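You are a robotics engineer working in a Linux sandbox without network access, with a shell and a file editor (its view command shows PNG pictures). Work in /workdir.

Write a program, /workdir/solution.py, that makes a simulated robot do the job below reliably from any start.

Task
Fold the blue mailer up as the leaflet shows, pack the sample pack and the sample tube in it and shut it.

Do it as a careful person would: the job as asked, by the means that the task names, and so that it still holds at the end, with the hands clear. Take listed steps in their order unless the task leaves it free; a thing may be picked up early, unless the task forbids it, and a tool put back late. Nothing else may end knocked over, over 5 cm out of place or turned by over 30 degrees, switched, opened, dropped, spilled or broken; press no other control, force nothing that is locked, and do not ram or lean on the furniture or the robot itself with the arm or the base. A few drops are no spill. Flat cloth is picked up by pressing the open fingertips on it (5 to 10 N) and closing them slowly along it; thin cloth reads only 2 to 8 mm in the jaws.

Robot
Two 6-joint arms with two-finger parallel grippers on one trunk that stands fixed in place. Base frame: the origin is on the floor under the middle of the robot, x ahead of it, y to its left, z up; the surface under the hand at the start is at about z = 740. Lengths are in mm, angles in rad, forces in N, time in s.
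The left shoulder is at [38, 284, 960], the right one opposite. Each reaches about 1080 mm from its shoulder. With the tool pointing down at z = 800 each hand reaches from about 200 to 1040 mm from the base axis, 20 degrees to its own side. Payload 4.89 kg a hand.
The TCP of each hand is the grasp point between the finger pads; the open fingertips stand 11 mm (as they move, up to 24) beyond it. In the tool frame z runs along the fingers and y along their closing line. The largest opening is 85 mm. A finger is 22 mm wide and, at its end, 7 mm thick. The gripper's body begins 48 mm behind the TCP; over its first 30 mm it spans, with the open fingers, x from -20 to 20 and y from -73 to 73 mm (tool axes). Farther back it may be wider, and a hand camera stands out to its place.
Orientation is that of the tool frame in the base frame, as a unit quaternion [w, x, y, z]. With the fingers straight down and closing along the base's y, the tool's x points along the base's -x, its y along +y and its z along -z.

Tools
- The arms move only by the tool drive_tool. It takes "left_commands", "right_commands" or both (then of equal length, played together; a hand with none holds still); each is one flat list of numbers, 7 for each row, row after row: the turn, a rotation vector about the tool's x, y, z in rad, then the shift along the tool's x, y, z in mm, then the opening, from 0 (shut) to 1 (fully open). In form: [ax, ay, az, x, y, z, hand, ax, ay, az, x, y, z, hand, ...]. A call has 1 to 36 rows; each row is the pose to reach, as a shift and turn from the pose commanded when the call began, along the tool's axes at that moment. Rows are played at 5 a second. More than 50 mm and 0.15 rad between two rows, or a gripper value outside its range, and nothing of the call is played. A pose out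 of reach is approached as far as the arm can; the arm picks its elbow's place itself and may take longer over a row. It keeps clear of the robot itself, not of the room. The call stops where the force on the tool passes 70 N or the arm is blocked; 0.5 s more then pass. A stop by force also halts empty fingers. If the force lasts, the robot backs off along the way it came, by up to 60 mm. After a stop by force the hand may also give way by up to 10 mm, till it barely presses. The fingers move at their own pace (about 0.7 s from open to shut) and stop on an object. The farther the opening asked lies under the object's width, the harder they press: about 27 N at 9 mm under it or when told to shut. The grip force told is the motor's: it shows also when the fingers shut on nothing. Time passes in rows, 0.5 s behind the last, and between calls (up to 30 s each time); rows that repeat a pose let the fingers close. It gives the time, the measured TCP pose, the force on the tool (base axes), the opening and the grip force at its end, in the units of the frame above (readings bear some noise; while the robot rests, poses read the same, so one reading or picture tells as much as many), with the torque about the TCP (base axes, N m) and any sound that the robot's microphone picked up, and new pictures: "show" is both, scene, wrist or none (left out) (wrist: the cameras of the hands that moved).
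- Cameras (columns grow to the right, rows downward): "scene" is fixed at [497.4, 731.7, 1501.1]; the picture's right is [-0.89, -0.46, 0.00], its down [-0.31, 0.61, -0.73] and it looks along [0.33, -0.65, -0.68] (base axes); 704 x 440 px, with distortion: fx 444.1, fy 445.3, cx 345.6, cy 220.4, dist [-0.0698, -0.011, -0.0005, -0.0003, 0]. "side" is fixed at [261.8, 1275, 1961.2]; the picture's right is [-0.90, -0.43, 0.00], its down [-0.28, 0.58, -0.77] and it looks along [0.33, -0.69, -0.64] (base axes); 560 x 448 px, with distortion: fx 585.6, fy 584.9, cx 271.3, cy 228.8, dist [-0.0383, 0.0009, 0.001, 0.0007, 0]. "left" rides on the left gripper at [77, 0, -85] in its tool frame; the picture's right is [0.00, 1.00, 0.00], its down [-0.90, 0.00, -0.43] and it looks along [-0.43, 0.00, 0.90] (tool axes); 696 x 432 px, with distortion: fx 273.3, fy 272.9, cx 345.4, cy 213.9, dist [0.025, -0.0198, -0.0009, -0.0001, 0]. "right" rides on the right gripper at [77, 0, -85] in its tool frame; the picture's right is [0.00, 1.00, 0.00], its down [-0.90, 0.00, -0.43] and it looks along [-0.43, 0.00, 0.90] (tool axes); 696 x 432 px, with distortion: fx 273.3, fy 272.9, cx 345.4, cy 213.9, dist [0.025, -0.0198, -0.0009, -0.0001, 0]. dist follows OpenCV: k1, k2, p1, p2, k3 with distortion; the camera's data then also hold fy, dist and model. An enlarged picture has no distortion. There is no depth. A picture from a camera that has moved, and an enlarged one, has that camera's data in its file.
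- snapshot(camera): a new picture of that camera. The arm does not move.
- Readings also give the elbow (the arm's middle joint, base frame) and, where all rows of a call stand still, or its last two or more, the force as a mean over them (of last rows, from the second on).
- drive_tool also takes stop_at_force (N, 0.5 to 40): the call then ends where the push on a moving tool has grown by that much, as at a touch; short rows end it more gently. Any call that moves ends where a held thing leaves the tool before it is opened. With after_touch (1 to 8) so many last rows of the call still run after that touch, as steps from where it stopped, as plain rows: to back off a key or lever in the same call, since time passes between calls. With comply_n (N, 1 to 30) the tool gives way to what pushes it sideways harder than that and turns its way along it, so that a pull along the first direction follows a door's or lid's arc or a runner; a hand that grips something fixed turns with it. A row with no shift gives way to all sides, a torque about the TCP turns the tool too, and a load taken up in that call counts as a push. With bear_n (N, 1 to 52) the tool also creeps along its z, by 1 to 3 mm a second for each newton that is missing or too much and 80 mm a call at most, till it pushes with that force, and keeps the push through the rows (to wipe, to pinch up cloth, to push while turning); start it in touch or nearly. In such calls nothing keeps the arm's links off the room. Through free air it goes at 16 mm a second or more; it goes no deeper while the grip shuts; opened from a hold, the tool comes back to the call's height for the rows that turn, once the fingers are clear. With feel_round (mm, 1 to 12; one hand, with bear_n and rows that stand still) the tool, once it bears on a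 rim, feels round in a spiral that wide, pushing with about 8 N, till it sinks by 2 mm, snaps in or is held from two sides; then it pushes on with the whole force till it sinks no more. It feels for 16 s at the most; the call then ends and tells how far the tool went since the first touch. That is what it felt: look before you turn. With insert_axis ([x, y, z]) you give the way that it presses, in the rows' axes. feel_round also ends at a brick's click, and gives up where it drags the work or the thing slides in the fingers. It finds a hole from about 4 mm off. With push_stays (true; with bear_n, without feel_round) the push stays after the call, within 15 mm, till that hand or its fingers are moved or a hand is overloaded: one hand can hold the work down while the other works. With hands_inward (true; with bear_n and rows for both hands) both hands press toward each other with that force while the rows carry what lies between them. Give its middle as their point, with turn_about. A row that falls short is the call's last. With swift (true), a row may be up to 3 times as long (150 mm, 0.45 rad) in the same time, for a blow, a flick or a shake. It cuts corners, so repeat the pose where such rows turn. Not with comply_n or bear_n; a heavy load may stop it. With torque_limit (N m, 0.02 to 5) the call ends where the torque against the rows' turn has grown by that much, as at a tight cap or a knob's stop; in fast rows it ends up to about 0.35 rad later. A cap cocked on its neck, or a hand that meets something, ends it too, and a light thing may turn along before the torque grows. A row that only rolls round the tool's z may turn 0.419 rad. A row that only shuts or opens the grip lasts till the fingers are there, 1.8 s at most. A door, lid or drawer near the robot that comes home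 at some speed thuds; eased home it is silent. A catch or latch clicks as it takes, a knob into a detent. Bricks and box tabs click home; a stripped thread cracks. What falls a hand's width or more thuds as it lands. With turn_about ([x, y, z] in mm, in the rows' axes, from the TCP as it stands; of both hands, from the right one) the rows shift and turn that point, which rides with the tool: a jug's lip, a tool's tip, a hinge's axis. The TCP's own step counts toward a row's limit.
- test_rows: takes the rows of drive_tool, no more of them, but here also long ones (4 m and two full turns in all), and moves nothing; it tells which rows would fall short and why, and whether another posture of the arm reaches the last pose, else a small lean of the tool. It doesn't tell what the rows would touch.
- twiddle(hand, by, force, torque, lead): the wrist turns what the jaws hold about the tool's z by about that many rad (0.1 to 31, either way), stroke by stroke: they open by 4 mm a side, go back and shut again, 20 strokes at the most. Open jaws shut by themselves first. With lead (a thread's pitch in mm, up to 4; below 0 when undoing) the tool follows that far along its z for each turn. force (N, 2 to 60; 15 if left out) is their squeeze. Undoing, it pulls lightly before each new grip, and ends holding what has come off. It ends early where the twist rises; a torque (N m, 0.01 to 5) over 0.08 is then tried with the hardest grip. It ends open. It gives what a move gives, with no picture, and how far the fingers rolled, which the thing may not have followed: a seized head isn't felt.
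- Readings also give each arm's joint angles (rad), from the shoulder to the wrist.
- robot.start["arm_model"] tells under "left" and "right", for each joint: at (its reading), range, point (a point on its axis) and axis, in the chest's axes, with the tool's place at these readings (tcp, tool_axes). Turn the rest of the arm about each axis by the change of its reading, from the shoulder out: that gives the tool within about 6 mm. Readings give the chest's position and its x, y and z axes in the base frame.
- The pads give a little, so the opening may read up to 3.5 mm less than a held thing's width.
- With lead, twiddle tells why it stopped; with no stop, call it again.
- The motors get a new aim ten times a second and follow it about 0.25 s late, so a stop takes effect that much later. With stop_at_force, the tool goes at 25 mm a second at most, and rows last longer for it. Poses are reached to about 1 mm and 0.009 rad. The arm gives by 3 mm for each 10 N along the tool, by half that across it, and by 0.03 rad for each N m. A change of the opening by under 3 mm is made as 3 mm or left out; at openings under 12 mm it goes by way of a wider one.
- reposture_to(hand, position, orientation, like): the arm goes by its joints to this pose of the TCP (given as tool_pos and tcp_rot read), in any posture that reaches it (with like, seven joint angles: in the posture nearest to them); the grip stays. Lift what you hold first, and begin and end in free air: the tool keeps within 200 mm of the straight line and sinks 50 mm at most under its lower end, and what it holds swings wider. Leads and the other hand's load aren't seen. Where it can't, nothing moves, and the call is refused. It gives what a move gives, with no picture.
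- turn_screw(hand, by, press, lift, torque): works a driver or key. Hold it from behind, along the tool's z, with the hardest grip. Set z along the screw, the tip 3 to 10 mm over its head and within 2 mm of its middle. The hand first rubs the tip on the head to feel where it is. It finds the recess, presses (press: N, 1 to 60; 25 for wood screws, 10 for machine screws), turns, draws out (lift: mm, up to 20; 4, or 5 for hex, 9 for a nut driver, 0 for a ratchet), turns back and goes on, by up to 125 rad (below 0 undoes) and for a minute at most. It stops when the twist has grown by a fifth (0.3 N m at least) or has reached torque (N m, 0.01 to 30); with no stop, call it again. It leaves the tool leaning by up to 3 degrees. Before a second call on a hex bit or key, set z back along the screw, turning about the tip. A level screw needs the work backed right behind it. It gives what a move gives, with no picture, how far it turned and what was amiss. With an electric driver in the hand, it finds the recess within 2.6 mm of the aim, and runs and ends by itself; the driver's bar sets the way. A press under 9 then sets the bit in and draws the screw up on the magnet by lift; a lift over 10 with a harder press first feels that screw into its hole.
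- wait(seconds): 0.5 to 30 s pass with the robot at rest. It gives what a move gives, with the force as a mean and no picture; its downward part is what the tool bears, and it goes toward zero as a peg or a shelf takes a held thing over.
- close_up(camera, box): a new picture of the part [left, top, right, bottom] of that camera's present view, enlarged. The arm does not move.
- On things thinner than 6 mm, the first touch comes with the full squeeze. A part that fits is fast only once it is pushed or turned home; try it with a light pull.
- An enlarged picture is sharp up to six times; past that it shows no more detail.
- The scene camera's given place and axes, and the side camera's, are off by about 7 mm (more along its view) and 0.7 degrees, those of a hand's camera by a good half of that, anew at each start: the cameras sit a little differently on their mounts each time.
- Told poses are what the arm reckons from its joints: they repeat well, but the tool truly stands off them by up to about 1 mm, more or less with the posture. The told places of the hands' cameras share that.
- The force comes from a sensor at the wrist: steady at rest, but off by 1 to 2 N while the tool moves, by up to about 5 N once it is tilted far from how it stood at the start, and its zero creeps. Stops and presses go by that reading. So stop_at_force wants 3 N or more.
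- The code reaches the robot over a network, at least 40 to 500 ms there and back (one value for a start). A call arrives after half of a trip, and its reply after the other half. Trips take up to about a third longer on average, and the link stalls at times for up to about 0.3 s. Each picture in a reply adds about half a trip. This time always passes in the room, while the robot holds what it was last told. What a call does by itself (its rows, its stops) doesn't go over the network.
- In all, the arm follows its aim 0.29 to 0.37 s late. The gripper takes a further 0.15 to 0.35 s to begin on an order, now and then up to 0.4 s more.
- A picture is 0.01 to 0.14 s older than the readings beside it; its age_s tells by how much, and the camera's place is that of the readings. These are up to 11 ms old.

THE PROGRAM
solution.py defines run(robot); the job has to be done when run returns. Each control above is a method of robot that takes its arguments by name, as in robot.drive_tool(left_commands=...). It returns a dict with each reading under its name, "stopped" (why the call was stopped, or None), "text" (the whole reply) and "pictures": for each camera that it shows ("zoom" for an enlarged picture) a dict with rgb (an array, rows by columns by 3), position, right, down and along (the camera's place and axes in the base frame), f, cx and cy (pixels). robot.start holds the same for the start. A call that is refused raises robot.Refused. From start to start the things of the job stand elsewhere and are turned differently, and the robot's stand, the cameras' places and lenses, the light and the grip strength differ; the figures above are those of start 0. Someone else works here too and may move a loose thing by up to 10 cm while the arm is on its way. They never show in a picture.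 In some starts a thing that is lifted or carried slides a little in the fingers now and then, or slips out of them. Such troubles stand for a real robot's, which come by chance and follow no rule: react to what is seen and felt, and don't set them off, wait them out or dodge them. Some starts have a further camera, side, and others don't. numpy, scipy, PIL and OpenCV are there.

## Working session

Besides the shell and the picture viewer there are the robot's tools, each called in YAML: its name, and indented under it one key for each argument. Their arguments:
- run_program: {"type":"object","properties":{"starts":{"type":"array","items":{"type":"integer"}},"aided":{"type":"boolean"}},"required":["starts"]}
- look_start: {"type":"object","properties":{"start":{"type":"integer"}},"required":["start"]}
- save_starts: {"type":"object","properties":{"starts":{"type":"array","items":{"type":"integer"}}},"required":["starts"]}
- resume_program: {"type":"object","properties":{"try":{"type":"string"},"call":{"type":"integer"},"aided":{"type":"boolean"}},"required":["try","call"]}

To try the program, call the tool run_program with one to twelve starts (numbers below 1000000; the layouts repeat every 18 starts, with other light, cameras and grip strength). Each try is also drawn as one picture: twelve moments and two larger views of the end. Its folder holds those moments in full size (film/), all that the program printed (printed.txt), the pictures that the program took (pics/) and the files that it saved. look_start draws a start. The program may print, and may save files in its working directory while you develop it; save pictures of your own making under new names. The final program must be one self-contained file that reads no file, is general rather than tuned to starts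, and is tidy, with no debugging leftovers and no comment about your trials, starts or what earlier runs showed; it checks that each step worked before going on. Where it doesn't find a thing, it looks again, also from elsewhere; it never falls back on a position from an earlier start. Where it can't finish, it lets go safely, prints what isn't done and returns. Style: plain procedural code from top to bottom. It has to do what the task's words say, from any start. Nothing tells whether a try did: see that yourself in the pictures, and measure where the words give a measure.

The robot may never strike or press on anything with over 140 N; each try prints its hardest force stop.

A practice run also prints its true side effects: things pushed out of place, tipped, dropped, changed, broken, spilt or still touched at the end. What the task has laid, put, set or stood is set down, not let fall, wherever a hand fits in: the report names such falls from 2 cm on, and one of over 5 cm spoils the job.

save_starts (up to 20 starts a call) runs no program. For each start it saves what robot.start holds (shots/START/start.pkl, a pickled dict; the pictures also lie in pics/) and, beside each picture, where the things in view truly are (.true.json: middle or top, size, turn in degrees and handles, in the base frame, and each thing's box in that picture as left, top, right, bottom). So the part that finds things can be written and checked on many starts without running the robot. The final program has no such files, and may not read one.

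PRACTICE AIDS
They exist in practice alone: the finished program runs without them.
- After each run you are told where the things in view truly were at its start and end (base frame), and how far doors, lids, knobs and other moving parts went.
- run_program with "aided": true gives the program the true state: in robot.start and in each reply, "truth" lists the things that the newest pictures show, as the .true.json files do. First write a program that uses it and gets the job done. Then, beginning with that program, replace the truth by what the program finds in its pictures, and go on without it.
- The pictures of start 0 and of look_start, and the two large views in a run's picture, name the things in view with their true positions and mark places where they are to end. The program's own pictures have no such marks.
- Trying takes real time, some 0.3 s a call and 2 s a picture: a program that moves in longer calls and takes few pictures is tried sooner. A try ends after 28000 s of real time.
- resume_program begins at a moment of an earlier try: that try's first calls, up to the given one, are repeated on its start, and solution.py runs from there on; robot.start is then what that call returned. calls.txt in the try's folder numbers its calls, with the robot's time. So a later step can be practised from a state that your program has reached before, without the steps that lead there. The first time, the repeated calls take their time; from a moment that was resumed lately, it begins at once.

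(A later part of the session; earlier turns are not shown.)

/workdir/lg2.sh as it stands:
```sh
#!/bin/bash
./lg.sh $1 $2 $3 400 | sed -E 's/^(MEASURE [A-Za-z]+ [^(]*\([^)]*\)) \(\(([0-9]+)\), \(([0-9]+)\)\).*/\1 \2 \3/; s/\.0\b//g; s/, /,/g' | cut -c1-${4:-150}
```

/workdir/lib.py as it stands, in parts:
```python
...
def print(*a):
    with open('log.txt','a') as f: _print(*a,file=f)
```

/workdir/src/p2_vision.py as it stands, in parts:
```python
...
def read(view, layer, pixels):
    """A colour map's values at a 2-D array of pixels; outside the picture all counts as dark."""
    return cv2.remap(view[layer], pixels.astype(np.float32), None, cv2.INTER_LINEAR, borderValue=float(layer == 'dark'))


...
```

```bash
cd /workdir && cat lg.sh; ls runs | tail -30; ./lg2.sh 031_start36 1 50 200
```

```text
#!/bin/bash
# lg.sh run from to : compact log
sed -n "/^== $2 /,/^== $3 /p" /workdir/runs/$1/log.txt | sed -E 's/np.int64//g; s/ err \[\[.*//; s/stopped in row ([0-9]+) \((.)[a-z]+ hand\): (.{14}).*/STOP\1\2 \3/; s/^  //' | cut -c1-${4:-170}
026_start16
026_start22
026_start27
027_start0
027_start12
027_start15
027_start16
027_start4
027_start9
028_start0
028_start12
028_start15
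028_start16
028_start4
028_start9
029_start15
029_start4
030_start15
031_start36
031_start37
031_start38
031_start39
031_start40
031_start41
031_start42
031_start44
031_start45
031_start48
031_start50
031_start53
== 1 clear the tube out of the way after call 3 real 37s
ITEM sample tube [941,-313,65] ([944,-314,748],65)
== 2 clear the pack out of the way after call 3 real 38s
ITEM sample pack [709,411,122] ([708,411,749],123)
== 3 lay the blank out after call 3 real 38s
4 17.2 lay_out_blank:841  | l[0,0,0]w0 r[0,0,1]w0
SUPPORT 14 ((126),(129))
5 19.3 lay_out_blank:844  | l[1,-1,2]w0 r[-2,1,3]w0
6 28.9 lay_out_blank:845  mailer[744,65,742,-173,0] | l[0,-1,0]w0 r[0,2,3]w0
7 30.3 lay_out_blank:846  | l[0,0,0]w0 r[0,0,0]w0
8 33.4 look:579  | l[0,-1,0]w84.8 r[0,0,1]w85.2
MEASURE True [744.7,64.9,-173.2] ([744,65],-173) 500 514
9 37.2 lay_out_blank:841  | l[0,0,0]w0 r[0,0,0]w0
SUPPORT 14 ((89),(92))
10 39.2 lay_out_blank:844  | l[-1,-1,2]w0 r[1,1,3]w0
11 43.7 lay_out_blank:845  mailer[722,56,742,-153,0] | l[1,-1,1]w0 r[-1,0,1]w0 STOP9r the force on t
12 47.5 look:579  | l[-1,-1,0]w84.8 r[0,-1,1]w85.2
MEASURE True [722.8,55.6,-153.5] ([722,56],-153) 531 547
13 52 lay_out_blank:841  | l[0,0,0]w0 r[-1,0,1]w0
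SUPPORT 14 ((167),(170))
14 54 lay_out_blank:844  | l[-1,-1,3]w0 r[0,0,0]w0
15 62.1 lay_out_blank:845  mailer[688,20,742,-110,0] | l[1,0,1]w0 r[-1,2,4]w0 STOP16r the force on t
16 66.8 look:579  | l[0,0,-1]w85.2 r[-1,0,1]w85.2
MEASURE True [687.6,19.9,-110.5] ([688,21],-110) 482 497
17 71 lay_out_blank:841  | l[0,0,0]w0 r[0,0,1]w0
SUPPORT 14 ((167),(175))
18 73 lay_out_blank:844  | l[-1,-1,3]w0 r[3,2,4]w0
19 74.4 lay_out_blank:845  mailer[697,21,742,-111,0] | l[0,1,2]w0 r[-1,2,3]w0 STOP2r the force on t
20 77.7 look:579  | l[-1,0,-1]w85.2 r[-1,0,1]w85.2
MEASURE True [697.1,20.1,-111.5] ([697,21],-111) 499 514
21 81.4 lay_out_blank:841  | l[0,1,0]w0 r[0,0,1]w0
SUPPORT 14 ((154),(164))
22 83.5 lay_out_blank:844  | l[-2,-2,4]w0 r[3,2,8]w0
23 85 lay_out_blank:845  mailer[706,23,742,-113,0] | l[0,0,0]w0 r[0,0,1]w0 STOP3r the force on t
24 88.5 look:579  | l[-1,0,0]w84.8 r[-1,0,1]w85.2
MEASURE True [706.2,21.6,-113] ([706,23],-113) 498 511
25 92.4 lay_out_blank:841  | l[0,0,0]w0 r[-1,0,0]w0
SUPPORT 14 ((173),(183))
26 94.5 lay_out_blank:844  | l[-1,-1,3]w0 r[1,1,3]w0
27 99.3 lay_out_blank:845  mailer[708,0,742,-92,0] | l[-2,0,2]w0 r[1,-1,3]w0
28 100.6 lay_out_blank:846  | l[0,0,-1]w0 r[-1,0,0]w0
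29 103.3 look:579  | l[0,0,0]w84.8 r[-1,1,1]w85.2
MEASURE True [707.6,-0.9,-91.7] ([708,0],-92) 462 472
TROUBLE the blank does not come to lie at the edge of the table
30 105 look:579  | l[-1,0,-1]w84.8 r[-1,0,1]w85.2
MEASURE True [707.5,-0.4,-91.8] ([708,0],-92) 460 474
== 4 crease the back wall after call 30 real 434s
31 109.1 hold_down:526  | l[-2,2,-1]w0 r[0,0,0]w50.4
32 111.6 hold_down:527  | l[-2,2,-1]w0 r[-1,-1,11]w42
33 115.5 crease_back_wall:911 bw=66 fw=4 mailer[746,-1,800,-92,68] | l[-2,1,-2]w0 r[1,-1,12]w51.1
34 118.7 crease_back_wall:912 bw=26 fw=1 mailer[714,0,769,-92,26] | l[-2,2,-1]w0 r[0,0,11]w51.1
35 120 crease_back_wall:913  | l[-2,2,-1]w0 r[0,0,0]w49.9 STOP4r the held thing
36 121.3 crease_back_wall:913  | l[-2,2,-1]w0 r[0,0,0]w49.9
37 123 crease_back_wall:914  | l[-2,2,-1]w0 r[0,0,0]w49.9
38 125.5 crease_back_wall:915 bw=24 mailer[706,0,742,-92,0] | l[-2,2,-1]w0 r[0,0,0]w49.9
39 129.5 look:579  | l[0,0,0]w85.2 r[-1,1,1]w84.8
MEASURE True [706.8,-1,-91.7] ([706,0],-92) 439 472
== 5 fold the back wall up after call 39 real 508s
40 134.2 hold_down:526  | l[-1,1,1]w0 r[1,2,2]w70
41 135.6 hold_down:527  | l[-1,1,1]w0 r[2,1,14]w70.3
42 142.9 fold_back_wall:939 bw=133 lid=2 | l[0,1,3]w0 r[2,1,15]w70.3
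43 144.4 fold_back_wall:940 lid=-7 bw=143 lbe=-17 | l[2,8,11]w0 r[2,0,14]w70.8
44 153 fold_back_wall:941 lbe=-21 | l[1,6,10]w0 r[2,0,14]w70.8
45 159.6 fold_back_wall:942 bw=84 lid=1 rbe=-9 lbe=-9 | l[-1,0,1]w0 r[2,0,15]w70.8
46 160.9 fold_back_wall:943  | l[-1,0,1]w0 r[1,2,2]w70
47 163.5 look:579  | l[-1,0,0]w84.8 r[-1,0,1]w84.8
MEASURE True [704.9,-0.3,-91.3] ([705,0],-91) 468 480
== 6 fold the front wall up after call 47 real 647s
48 168.8 hold_down:526  | l[-2,2,-1]w0 r[0,0,1]w70
49 170.1 hold_down:527  | l[-2,2,-1]w0 r[0,-3,12]w71.2
50 173.8 fold_front_wall:956 fw=142 bw=81 lfe=-13 rfe=-13 mailer[708,0,741,-92,0] | l[-1,-10,9]w0 r[0,4,10]w70.3
51 182.4 fold_front_wall:957 fw=144 lfe=-22 rfe=-22 | l[-1,-7,6]w0 r[-1,4,10]w70.3
52 184.3 fold_front_wall:958 fw=85 lfe=-9 rfe=-9 | l[-2,2,-1]w0 r[0,2,11]w70.3
53 185.4 look:579  | l[-1,2,-1]w0 r[0,1,0]w69.1 STOP3r the held thing
54 188.4 look:579  | l[-1,0,0]w85.2 r[-1,0,1]w85.2
MEASURE True [708.3,-0.3,-92] ([707,0],-92) 612 635
== 7 fold the left ears in after call 54 real 749s
55 192.3 hold_down:526  | l[-1,0,1]w0 r[0,0,0]w36
56 193.7 hold_down:527  | l[0,1,0]w0 r[0,-3,13]w36.8
57 198.9 fold_ears:981 lfe=160 fw=80 | l[0,1,2]w0 r[0,-2,13]w36.8
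58 203.4 fold_ears:982  | l[0,1,1]w0 r[0,-2,12]w36.8
59 207.1 fold_ears:983 lfe=93 | l[0,0,1]w0 r[0,-2,13]w36.8
60 212.4 fold_ears:981 lbe=158 bw=76 | l[-1,0,0]w0 r[0,-1,12]w36.4
61 217 fold_ears:982  | l[-1,0,0]w0 r[0,-2,12]w36.4
62 219.9 fold_ears:983 lbe=92 lfe=74 | l[0,0,1]w0 r[0,-1,12]w36.8
63 223.6 look:579  | l[-1,0,0]w85.2 r[-1,0,1]w85.2
MEASURE True [708.3,-0.2,-92.3] ([708,0],-92) 524 549
== 8 fold the right ears in after call 63 real 891s
64 227.6 hold_down:526  | l[0,0,0]w35.5 r[-1,0,1]w0
65 228.9 hold_down:527  | l[0,-3,12]w36.4 r[-1,0,1]w0
66 234 fold_ears:981 rfe=161 | l[0,-2,12]w36 r[-1,0,-1]w0
67 238.6 fold_ears:982  | l[0,-2,12]w36 r[-1,0,-1]w0
68 241.3 fold_ears:983 rfe=93 | l[-1,-2,12]w36 r[-1,0,0]w0
69 246.6 fold_ears:981 rbe=157 | l[0,-2,12]w36 r[0,0,2]w0
70 251.2 fold_ears:982  | l[0,-2,12]w36 r[0,0,1]w0
71 254.8 fold_ears:983 rbe=91 rfe=75 | l[0,-2,12]w36 r[-2,0,1]w0
72 258.4 look:579  | l[0,0,-1]w85.2 r[-1,0,1]w84.8
MEASURE True [708,-0.2,-92.2] ([708,0],-92) 578 601
== 9 crease the left side after call 72 real 1018s
73 263.8 slide_box:861  | l[1,0,-1]w85.2 r[0,0,1]w35.5
74 265.5 slide_box:862  | l[1,0,0]w85.2 r[0,0,1]w2.9
75 267.1 slide_box:865 fw=87 mailer[653,0,742,-90,0] | l[0,0,-1]w85.2 r[0,1,1]w2.9
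76 268.8 slide_box:866  | l[1,0,-1]w85.2 r[0,1,0]w30
77 270.1 slide_box:867  | l[0,0,0]w85.2 r[0,0,0]w30
78 272.6 look:579  | l[0,1,-1]w85.2 r[-1,1,0]w85.2
MEASURE True [652.7,-0.7,-90.2] ([652,0],-90) 614 633
79 277.1 hold_down:526  | l[-1,1,1]w36.4 r[0,0,0]w24
80 278.5 hold_down:527 fw=86 | l[-1,0,1]w36.4 r[2,-4,13]w24.4
81 281.8 crease_side:1015 liw=7 lwt=8 low=29 | l[-2,-1,0]w36.8 r[1,-1,13]w24.4
82 283.6 crease_side:1018 lwt=6 | l[-1,0,0]w12.8 r[1,-1,13]w24.4
83 284.9 crease_side:1019 liw=1 lwt=2 low=32 fw=84 | l[-3,0,0]w12.8 r[1,-1,13]w24.4
84 286.4 crease_side:1020 liw=-1 lwt=1 low=36 lfe=76 | l[-3,0,0]w2.9 r[1,-1,13]w24.4
85 288.7 crease_side:1023 low=90 lfe=90 fw=82 | l[-1,-1,-4]w3.1 r[0,0,13]w24
86 291.8 crease_side:1024 liw=1 lwt=7 low=80 mailer[654,-11,742,-90,0] | l[0,0,0]w2.9 r[-1,0,0]w85.2
87 294.1 crease_side:1025 liw=6 lwt=91 low=43 mailer[654,0,742,-90,0] | l[-1,2,1]w3.1 r[-1,0,1]w85.2
88 299.7 crease_side:1026  | l[-1,2,1]w3.1 r[-1,0,0]w85.2
89 301.4 crease_side:1027 liw=4 lwt=55 low=45 mailer[654,-2,742,-90,0] | l[1,0,-1]w3.1 r[-1,0,0]w85.2
90 302.9 crease_side:1028 liw=1 lwt=52 low=42 | l[1,0,-1]w30 r[-1,0,0]w85.2
91 304.2 crease_side:1029  | l[0,0,-1]w30 r[0,0,0]w85.2
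92 306.9 look:579  | l[0,0,-1]w85.2 r[0,0,1]w85.2
MEASURE True [654.4,-2.2,-90.2] ([654,-2],-90) 638 694
== 10 crease the right side after call 92 real 1202s
93 312.4 hold_down:526  | l[1,0,-1]w24.4 r[-1,1,1]w36.4
94 313.8 hold_down:527  | l[-1,-4,13]w24.8 r[-1,1,1]w36.4
95 317.1 crease_side:1015 riw=7 rwt=8 row=29 | l[0,-3,13]w24.8 r[0,0,0]w36.8
96 318.2 crease_side:1018  | l[-1,-3,13]w24.8 r[-1,0,0]w12.8
97 319.6 crease_side:1019 riw=1 rwt=3 row=32 | l[-1,-3,13]w24.8 r[1,1,0]w12.8
98 321.3 crease_side:1020 riw=-1 rwt=1 row=36 | l[-1,-3,13]w24.8 r[0,0,0]w2.9
99 323.6 crease_side:1023 row=89 rfe=89 | l[0,-3,13]w24.8 r[2,0,3]w3.1
100 326.5 crease_side:1024 rwt=6 row=83 mailer[656,5,742,-90,0] | l[1,0,-1]w85.2 r[1,0,1]w2.9
101 328.9 crease_side:1025 riw=8 rwt=90 row=42 mailer[656,-2,741,-90,0] | l[1,0,-1]w85.2 r[3,3,3]w3.1
102 334.4 crease_side:1026  | l[1,0,-1]w85.2 r[4,3,3]w3.1
103 336.1 crease_side:1027 riw=5 rwt=56 row=43 mailer[656,0,742,-90,0] | l[1,-1,-1]w85.2 r[1,1,0]w2.9
104 337.9 crease_side:1028 riw=1 rwt=52 | l[0,-1,-1]w85.2 r[1,1,0]w30
105 339.2 crease_side:1029  | l[0,0,-1]w85.2 r[1,1,0]w30
106 342.1 look:579 low=40 | l[-1,0,-1]w85.2 r[-1,0,1]w84.8
MEASURE True [656.3,-0.2,-90.4] ([656,0],-90) 669 756
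== 11 close the left side after call 106 real 1341s
107 347.6 slide_box:861  | l[0,-1,0]w85.2 r[0,0,1]w36
108 348.8 slide_box:862  | l[0,-1,0]w85.2 r[0,0,1]w2.9
109 350.3 slide_box:865 fw=88 bw=74 mailer[712,-1,742,-90,0] | l[0,-1,0]w85.2 r[0,0,0]w2.9
110 351.8 slide_box:866 fw=86 | l[0,-1,0]w85.2 r[0,0,0]w30
111 353.1 slide_box:867  | l[0,-1,0]w85.2 r[0,0,0]w30
112 356.5 look:579  | l[-1,0,-1]w85.2 r[-1,0,1]w85.2
MEASURE True [711.8,-1.4,-90] ([712,-1],-90) 700 772
113 360.9 hold_down:526  | l[-1,0,0]w0 r[0,0,0]w23.6
114 362.3 hold_down:527  | l[-1,0,0]w0 r[2,-4,14]w24
115 366.7 right_back_wall:1040 bw=84 | l[-1,0,0]w0 r[2,-3,14]w24
116 369.8 look:579  | l[-1,0,-1]w84.8 r[-1,1,1]w84.8
MEASURE True [711.3,-1.2,-90] ([712,-1],-90) 706 778
117 374.5 hold_down:526  | l[-1,0,1]w46 r[0,0,0]w24
118 375.8 hold_down:527  | l[-1,0,1]w46 r[1,-4,14]w24.4
119 378.9 close_side:1063 low=89 <88.7 53.1 1.6> | l[-2,0,0]w46.4 r[2,-4,14]w24.4
120 382 close_side:1064 lwt=81 liw=5 low=90 lfe=93 <90.5 81.1 4.6> | l[0,0,1]w37.6 r[2,-4,14]w24.4
121 384.7 close_side:1065 liw=56 lwt=96 <90.4 96.3 55.9> | l[-1,-1,3]w28.3 r[2,-3,14]w24.4
122 385.8 close_side:1073 liw=59 lwt=98 bw=86 <90.4 98 59.3> | l[-3,0,5]w28.8 r[2,-3,14]w24.4
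123 387.7 close_side:1076 liw=65 lfe=89 lbe=89 <89.1 96.6 65> | l[-1,-1,3]w25.6 r[2,-3,14]w24.4
124 389.6 close_side:1076 liw=85 lwt=82 <89 82.5 84.9> | l[3,1,3]w20.4 r[2,-3,14]w24.4
125 392.2 close_side:1076 liw=99 lwt=80 <89.6 79.9 99.4> | l[-1,-1,0]w13.7 r[0,1,3]w24 STOP2l the held thing
126 393.1 close_side:1076  <89.6 80.2 99.1> | l[-1,0,-1]w13.9 r[3,-5,16]w24.4
127 394.2 close_side:1076 fw=87 <89.6 80.3 98.9> | l[-1,1,0]w10.3 r[3,-5,15]w24.4 heard: click,click
128 395.8 close_side:1077 bw=88 <89.6 80.3 98.9> | l[0,1,1]w10.3 r[2,-5,16]w24.4
129 397.3 close_side:1078  <89.6 80.3 98.9> | l[0,0,-1]w24 r[3,-5,16]w24.4
130 398.4 close_side:1079  <89.6 80.3 98.9> | l[0,0,-1]w24.4 r[3,-5,15]w24.4
131 399.8 close_side:1080  <89.6 80.3 98.9> | l[1,0,0]w0 r[2,-5,16]w24.4
132 401.3 close_side:1081 lwt=92 liw=87 <90 92.5 86.9> | l[0,-6,17]w0 r[2,-4,15]w24.4
133 402.2 close_side:1082  <89.6 92.6 86.8> | l[1,0,-1]w0 r[2,-4,15]w24.4
134 405.4 look:579  | l[0,0,-1]w85.2 r[-1,0,1]w85.2
MEASURE True [712.2,-1.5,-89.9] ([712,-1],-90) 642 687
== 12 close the right side after call 134 real 1589s
135 412.3 hold_down:526  | l[0,0,-1]w23.6 r[-1,1,1]w46.4
136 413.6 hold_down:527  | l[-1,-4,13]w24 r[-1,1,1]w46.4
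137 416.8 close_side:1063 row=86 <86.3 52.2 1.6> | l[-1,-4,13]w23.6 r[1,1,-1]w46.4
138 419.1 close_side:1064 rwt=81 riw=5 row=90 <90.4 80.7 4.8> | l[-1,-3,12]w23.6 r[0,0,2]w36.8
139 421.8 close_side:1065 riw=55 rwt=98 <89.3 98.5 55.4> | l[-1,-3,12]w24 r[-1,0,3]w28.1
140 423.6 close_side:1073 riw=59 <89 98.3 59.1> | l[-1,-3,12]w24 r[-1,1,2]w31.2
141 424.7 close_side:1076 riw=66 rwt=96 <89.1 95.8 66> | l[0,-2,12]w23.6 r[-5,1,1]w25.9
142 427.1 close_side:1076 riw=104 rwt=71 <89.5 70.7 104.1> | l[1,0,0]w23.6 r[0,0,0]w17.6 STOP2r the held thing
143 428 close_side:1076  <89.5 70.7 104.1> | l[3,-5,14]w23.6 r[0,0,0]w17.6
144 429.8 close_side:1076  <89.6 70.7 104.1> | l[2,-5,14]w23.6 r[-2,0,2]w13.9
145 430.9 close_side:1076 riw=108 <89.8 69.5 108> | l[3,-5,14]w23.6 r[-5,2,1]w11.5
146 432.5 close_side:1076  <89.9 70.8 109.2> | l[3,-4,14]w23.6 r[-3,0,2]w9.2
147 434 close_side:1077  <89.9 70.9 109.2> | l[3,-4,14]w23.6 r[-3,0,2]w9.2
148 435.6 close_side:1078 riw=103 rwt=76 <89.7 76.2 102.9> | l[2,-4,14]w23.6 r[0,0,0]w23.6
149 437.6 close_side:1079  <89.7 76.9 102.3> | l[3,-4,14]w23.6 r[0,0,0]w23.6
150 439.6 close_side:1080  <89.7 77.2 102> | l[2,-4,14]w23.6 r[0,0,0]w0
151 441.1 close_side:1081 rwt=90 riw=90 <90.1 90.4 90> | l[3,-3,13]w23.6 r[0,-5,21]w0 heard: click,click
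152 442 close_side:1082  <89.6 89.7 89.6> | l[2,-3,14]w23.6 r[0,0,0]w0
153 445.1 look:579  | l[0,0,-1]w85.2 r[-1,1,1]w85.2
MEASURE True [712.7,-0.2,-90.2] ([713,0],-90) 605 630
== 13 fold the left wing after call 153 real 1786s
154 451.7 hold_down:526  | l[0,0,0]w0 r[0,0,0]w43.9
155 453 hold_down:527 fw=89 | l[0,0,0]w0 r[1,-4,15]w44.9
156 456 fold_wing:1111 llw=60 bw=91 | l[-3,2,0]w0 r[1,-4,14]w44.9
157 457.7 fold_wing:1112  | l[-3,1,2]w42.4 r[2,-3,15]w44.9
158 460.4 fold_wing:1113 llw=143 lid=-1 | l[-2,-1,1]w31.9 r[2,-3,14]w44.9
159 461.7 fold_wing:1114 llw=172 | l[1,0,2]w7.9 r[1,-2,14]w44.9
160 465.2 fold_wing:1115  | l[1,0,3]w7.9 r[2,-2,14]w44.9
161 467.6 fold_wing:1116 llw=99 | l[0,0,0]w44.4 r[2,-3,15]w44.9
162 470.7 look:579  | l[-1,0,-1]w85.2 r[-1,1,1]w85.2
MEASURE True [713.5,-1.3,-90.3] ([713,-1],-90) 590 619
== 14 fold the right wing after call 162 real 1892s
163 476.1 hold_down:526  | l[0,0,-1]w43.9 r[-1,1,1]w0
164 477.5 hold_down:527  | l[0,-7,15]w45.1 r[-2,1,0]w0
165 480.4 fold_wing:1111 rlw=60 | l[0,-7,15]w45.1 r[1,3,0]w0
166 481.5 fold_wing:1112 rlw=70 mailer[714,0,741,-90,0] | l[0,-6,14]w45.1 r[1,2,1]w42
167 483.2 fold_wing:1113 rlw=141 | l[0,-5,15]w45.1 r[1,0,0]w32.4
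168 484.6 fold_wing:1114 rlw=170 | l[0,-5,14]w45.1 r[-2,1,3]w9.2
169 488.1 fold_wing:1115  | l[0,-5,14]w45.1 r[-1,1,2]w9.2
170 491.4 fold_wing:1116 rlw=98 | l[0,-5,14]w45.1 r[-1,1,1]w43.6
171 492.5 look:579  | l[1,0,-1]w43.9 r[-1,1,0]w43.9 STOP3l the held thing
172 495.4 look:579  | l[0,0,-1]w85.2 r[-1,1,1]w85.2
MEASURE True [714.6,-0.7,-90.2] ([714,0],-90) 610 635
== 15 pack the tube after call 172 real 1993s
ITEM sample tube None ([944,-314,748],65)
173 499.6 look_for:618  | l[1,0,-1]w85.2 r[0,0,0]w85.2
ITEM sample tube [943,-314,65] ([944,-314,748],65)
174 502.9 pick_up:650  | l[1,0,-1]w85.2 r[0,0,0]w54.4
175 504.5 pick_up:653  | l[0,0,-1]w85.2 r[0,0,0]w54.4
ITEM sample tube [945,-312,65] ([944,-314,748],65)
176 506.1 pick_up:653  | l[0,-1,-1]w85.2 r[0,0,0]w54.4
ITEM sample tube [945,-311,65] ([944,-314,748],65)
177 508 pick_up:664  | l[1,0,-1]w85.2 r[0,0,0]w54.4
178 509.7 pick_up:666  | l[1,0,-1]w85.2 r[0,0,0]w25.9
179 510.8 pick_up:667  | l[1,0,-1]w85.2 r[0,0,0]w25.9
180 511.9 pick_up:670  tube[944,-314,764,65,0] | l[0,0,-1]w85.2 r[0,0,0]w25.9
181 515.4 pack:760  tube[684,-219,764,90,0] | l[0,0,-1]w85.2 r[0,1,0]w25.9
ITEM sample tube None ([684,-219,764],90)
182 517.1 pack:770  tube[664,-219,838,90,22] | l[0,-1,-1]w85.2 r[0,1,1]w25.9
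183 520.9 pack:770  tube[747,4,773,90,25] | l[0,-1,-1]w85.2 r[0,1,0]w25.9
184 522.4 pack:771  tube[747,4,757,90,25] | l[1,-1,-1]w85.2 r[0,1,1]w25.9
185 523.7 pack:772  tube[749,4,751,89,0] | l[0,-1,-1]w85.2 r[0,1,1]w32.9
186 526.6 pack:774  | l[0,0,-1]w85.2 r[0,0,0]w32.9
187 529.2 look:579  | l[0,0,-1]w85.2 r[-1,0,1]w85.2
MEASURE True [714.5,-1.2,-90.2] ([714,0],-90) 606 628
== 16 pack the pack after call 187 real 2087s
ITEM sample pack [708,410,121] ([708,411,749],123)
188 532.6 pick_up:650  | l[1,0,-1]w80.4 r[-1,0,1]w85.2
189 534.3 pick_up:653  | l[0,-1,-1]w80.4 r[-1,0,1]w85.2
ITEM sample pack [710,410,124] ([708,411,749],123)
190 535.7 pick_up:653  | l[0,-1,-1]w80.4 r[-1,1,1]w85.2
ITEM sample pack [711,409,124] ([708,411,749],123)
191 537.4 pick_up:664  | l[1,0,-1]w80.4 r[-1,0,1]w85.2
192 539.3 pick_up:666  | l[0,-1,0]w51.1 r[0,0,1]w85.2
193 540.4 pick_up:667  | l[1,0,0]w51.1 r[-1,0,1]w85.2
194 541.5 pick_up:670  pack[708,411,765,124,0] | l[1,-1,-2]w51.1 r[-1,1,1]w85.2
195 545 pack:760  pack[685,217,766,90,0] | l[1,-1,-2]w51.1 r[0,1,1]w85.2
ITEM sample pack [687,212,90] ([685,217,766],90)
196 546.4 pack:770  pack[666,216,835,90,22] | l[0,0,-2]w51.1 r[-1,1,1]w85.2
197 550.4 pack:770  pack[701,-17,782,90,0] | l[0,0,-2]w51.1 r[-1,1,1]w85.2
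198 552.1 pack:771  pack[701,-17,765,90,0] | l[1,0,-1]w51.1 r[0,1,1]w85.2
199 553.6 pack:772  pack[701,-17,752,90,0] | l[1,-1,-1]w59.2 r[0,1,1]w85.2
200 556.3 pack:774  | l[1,0,-1]w59.2 r[-1,1,1]w85.2
201 559.6 look:579  | l[0,0,-1]w85.2 r[-1,1,1]w85.2
MEASURE True [714.7,-1,-90.2] ([714,0],-90) 610 634
== 17 fold the tuck flap after call 201 real 2182s
202 562.8 hold_down:526  | l[0,0,0]w39.6 r[-1,0,0]w30.4
203 564.1 hold_down:527  | l[0,-3,10]w40 r[-1,0,0]w30.4
204 565.2 fold_tuck:1141  | l[0,-3,11]w40 r[-1,1,0]w30.4
205 566.9 fold_tuck:1142  | l[0,-3,11]w40 r[-1,0,0]w2.9
206 571 fold_tuck:1145 tf=94 bw=89 mailer[717,-2,742,-90,0] pack[704,-18,753,91,0] tube[752,2,752,90,0] | l[1,0,10]w40 r[3,3,3]w2.9
207 573 fold_tuck:1146 tf=51 | l[0,0,9]w40 r[4,2,4]w3.1
208 575.3 fold_tuck:1147 tf=47 lid=1 | l[0,0,10]w40 r[1,2,2]w30
209 576.5 fold_tuck:1148  | l[0,0,9]w40 r[0,2,2]w30
210 579.5 look:579  | l[0,0,-1]w85.2 r[-1,0,1]w85.2
MEASURE True [717.2,-2.1,-89.8] ([717,-1],-90) 506 546
== 18 shut the lid after call 210 real 2276s
211 583.7 hold_down:526  | l[0,0,0]w40.8 r[0,0,0]w52.4
212 585.1 hold_down:527  | l[0,-2,11]w41.2 r[0,0,0]w52.4
213 586.8 shut_lid:1173 tf=50 lid=3 | l[0,-2,11]w41.2 r[0,1,1]w48.4
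214 588 shut_lid:1173 tf=64 lid=6 | l[0,-2,11]w41.2 r[0,1,2]w48.4
215 589.1 shut_lid:1173 tf=79 lid=10 bw=91 | l[0,-2,11]w40.8 r[0,1,4]w48.4
216 590.4 shut_lid:1173 tf=89 lid=19 | l[0,-2,11]w40.8 r[-1,0,5]w48.4
217 591.9 shut_lid:1173 tf=99 lid=33 | l[0,-2,11]w40.8 r[0,-1,5]w46
218 593.4 shut_lid:1173 tf=108 lid=46 | l[0,-2,10]w40.8 r[1,-2,5]w43.2
219 594.7 shut_lid:1173 tf=111 lid=55 | l[0,-2,10]w40.8 r[1,-2,4]w43.2
220 596.5 shut_lid:1173 lid=59 | l[0,-1,10]w40.8 r[1,0,4]w42.4
221 597.6 shut_lid:1173 tf=108 lid=65 | l[0,-1,10]w40.8 r[1,1,4]w42.4
222 600.5 shut_lid:1174 tf=90 lid=89 | l[0,-1,10]w40.8 r[1,1,4]w66.8
223 609.1 shut_lid:1175  | l[0,-1,10]w40.8 r[0,2,4]w66.8
224 611.3 shut_lid:1176  | l[0,-1,10]w40.8 r[1,1,1]w66.5
225 614.1 look:579  | l[0,0,-1]w85.2 r[-1,1,1]w85.2
MEASURE True [718.1,-2.5,-89.6] ([718,-2],-90) 569 602
```

```bash
cd /workdir && ./lg.sh 031_start44 3 50 330; cat runs/031_start44/printed.txt | head -20; ls runs/031_start44
```

```text
== 3 lay the blank out after call 3 real 47s
4 20.2 lay_out_blank:841  | l[0,0,0]w0.0 r[0,0,0]w0.0
SUPPORT 14 ((140), (144))
5 22.7 lay_out_blank:844  | l[-2,2,5]w0.0 r[2,-2,4]w0.0
6 31.5 lay_out_blank:845  mailer[661, -5, 741, -82, 0] | l[1,1,3]w0.0 r[-2,-2,4]w0.0 STOP16l the force on t
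7 36.8 look:579  | l[0,0,0]w84.8 r[0,0,0]w85.3
MEASURE True [660.7, -5.2, -82.5] ([661.0, -5.0], -82.0) ((426), (436)) 
== 4 crease the back wall after call 7 real 154s
8 41.8 hold_down:526  | l[1,0,0]w0.0 r[0,0,0]w50.0
9 43.4 hold_down:527  | l[1,0,0]w0.0 r[-1,-2,17]w51.6
10 47.5 crease_back_wall:911 bw=67 fw=5 mailer[699, 0, 799, -82, 68] | l[1,-1,-2]w0.0 r[0,-2,17]w52.1
11 50.9 crease_back_wall:912 bw=27 fw=1 mailer[668, -5, 770, -82, 27] | l[1,0,0]w0.0 r[0,-2,17]w52.1 left hand out of reach, approached as far as the arm can: row 12 (row 12: the arm would meet the robot's body; short by 4.0 mm and 0.0 rad)
TROUBLE a pose is out of reach
12 52.7 back_off:541  | l[1,0,0]w15.9 r[0,-2,17]w52.1
13 53.8 back_off:542  | l[2,0,0]w15.9 r[0,-2,17]w52.1 left hand out of reach, approached as far as the arm can: row 1 (row 1: the arm would meet the robot's body; short by 18.0 mm and 0.0 rad)
14 55.0 look:579  | l[1,0,0]w15.9 r[0,0,0]w50.0 left hand out of reach, approached as far as the arm can: row 1 (row 1: the arm would meet the robot's body; short by 35.0 mm and 0.0 rad) STOP2r the held thing
15 57.8 hold_down:526  | l[1,0,0]w0.0 r[-1,0,0]w50.0
16 59.3 hold_down:527  | l[1,0,0]w0.0 r[0,-2,14]w51.3
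17 63.4 crease_back_wall:911 bw=68 mailer[700, 0, 799, -82, 69] | l[1,-1,-2]w0.0 r[0,-2,14]w51.3
18 66.7 crease_back_wall:912 bw=29 mailer[669, -4, 772, -82, 29] | l[1,0,0]w0.0 r[0,-2,14]w51.3 left hand out of reach, approached as far as the arm can: row 12 (row 12: the arm would meet the robot's body; short by 4.0 mm and 0.0 rad)
TROUBLE a pose is out of reach
19 68.5 back_off:541  | l[1,0,0]w15.9 r[0,-2,14]w51.3
20 69.6 back_off:542  | l[1,0,0]w15.9 r[0,-2,14]w51.3 left hand out of reach, approached as far as the arm can: row 1 (row 1: the arm would meet the robot's body; short by 18.0 mm and 0.0 rad)
21 70.8 look:579  | l[1,0,-1]w15.9 r[0,0,0]w50.0 left hand out of reach, approached as far as the arm can: row 1 (row 1: the arm would meet the robot's body; short by 33.0 mm and 0.0 rad) STOP2r the held thing
22 73.6 hold_down:526  | l[1,0,0]w0.0 r[0,0,0]w50.0
23 75.2 hold_down:527  | l[1,-1,0]w0.0 r[-1,-2,14]w51.3
24 79.3 crease_back_wall:911 bw=68 mailer[700, 0, 799, -82, 69] | l[2,-2,-2]w0.0 r[0,-2,14]w51.3
25 82.7 crease_back_wall:912 bw=30 mailer[670, -4, 774, -82, 31] | l[1,0,0]w0.0 r[0,-2,14]w51.3 left hand out of reach, approached as far as the arm can: row 12 (row 12: the arm would meet the robot's body; short by 4.0 mm and 0.0 rad)
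TROUBLE a pose is out of reach
26 84.4 back_off:541  | l[1,0,0]w15.9 r[0,-3,14]w51.3
27 85.5 back_off:542  | l[2,0,0]w15.9 r[0,-3,14]w51.3 left hand out of reach, approached as far as the arm can: row 1 (row 1: the arm would meet the robot's body; short by 18.0 mm and 0.0 rad)
28 86.7 look:579  | l[1,-1,-1]w15.9 r[0,0,0]w50.0 left hand out of reach, approached as far as the arm can: row 1 (row 1: the arm would meet the robot's body; short by 32.0 mm and 0.0 rad) STOP2r the held thing
crease the back wall: a pose is out of reach
while getting clear: a pose is out of reach
while getting clear: a pose is out of reach
crease the back wall: a pose is out of reach
while getting clear: a pose is out of reach
while getting clear: a pose is out of reach
crease the back wall: a pose is out of reach
while getting clear: a pose is out of reach
while getting clear: a pose is out of reach
Not done: crease the back wall
calls.txt
film
film.png
log.txt
pics
printed.txt
solution.py
```

```bash
cd /workdir && python - <<'E'
import re,glob,numpy as np
E=[]
for f in sorted(glob.glob('runs/031_*/log.txt')):
    e=[eval(m) for m in re.findall(r'err (\[\[.*\]\])',open(f).read())]
    e=np.array(e); print(f[5:16],len(e),np.abs(e).max(0).tolist(), np.round(e.mean(0),1).tolist())
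E
grep -h "out of reach" runs/031_*/log.txt | grep -v TROUBLE | wc -l; grep -l "out of reach" runs/031_*/log.txt; grep -n "robot's body\|def near_body\|trunk" mysim.py kin.py | head
```

```text
031_start36 25 [[1.2, 1.1, 1.8], [2.0, 1.8, 2.4]] [[-0.1, -0.1, 0.0], [-0.4, -0.1, -0.1]]
031_start37 19 [[0.8, 1.2, 0.8], [0.4, 1.1, 0.8]] [[-0.2, -0.2, -0.1], [-0.0, 0.2, -0.1]]
031_start38 19 [[0.7, 0.9, 1.0], [0.7, 1.3, 0.8]] [[-0.1, -0.1, 0.4], [-0.0, -0.4, 0.2]]
031_start39 23 [[0.6, 1.2, 0.6], [1.5, 2.1, 1.0]] [[-0.1, 0.0, -0.1], [-0.1, 0.1, -0.5]]
031_start40 21 [[1.0, 0.9, 0.6], [1.2, 0.7, 2.0]] [[-0.2, -0.0, 0.0], [-0.4, -0.0, 0.5]]
031_start41 19 [[0.9, 0.8, 1.3], [1.0, 0.7, 0.6]] [[-0.2, -0.2, 0.5], [-0.2, -0.2, 0.0]]
031_start42 21 [[1.1, 1.1, 1.2], [1.2, 1.4, 0.9]] [[0.1, -0.2, 0.0], [-0.1, -0.1, -0.1]]
031_start44 1 [[1.4, 0.2, 2.2], [1.3, 0.2, 1.5]] [[-1.4, 0.2, -2.2], [1.3, -0.2, -1.5]]
031_start45 25 [[1.3, 1.1, 0.8], [0.6, 1.0, 1.3]] [[-0.0, 0.1, -0.2], [0.1, 0.3, 0.0]]
031_start48 19 [[1.0, 1.0, 0.9], [1.2, 1.0, 1.0]] [[-0.2, -0.0, 0.1], [-0.4, 0.0, 0.1]]
031_start50 22 [[0.9, 0.5, 0.8], [0.7, 1.1, 1.3]] [[-0.4, -0.0, 0.3], [-0.2, 0.2, 0.3]]
031_start53 20 [[1.4, 1.1, 0.8], [1.0, 0.9, 0.7]] [[-0.6, 0.3, -0.1], [-0.3, 0.2, 0.0]]
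9
runs/031_start44/log.txt
mysim.py:136:                    if np.hypot(e[0],e[1])-r<190 and e[2]<1100: W(h+' trunk',np.hypot(e[0],e[1])-r)
```

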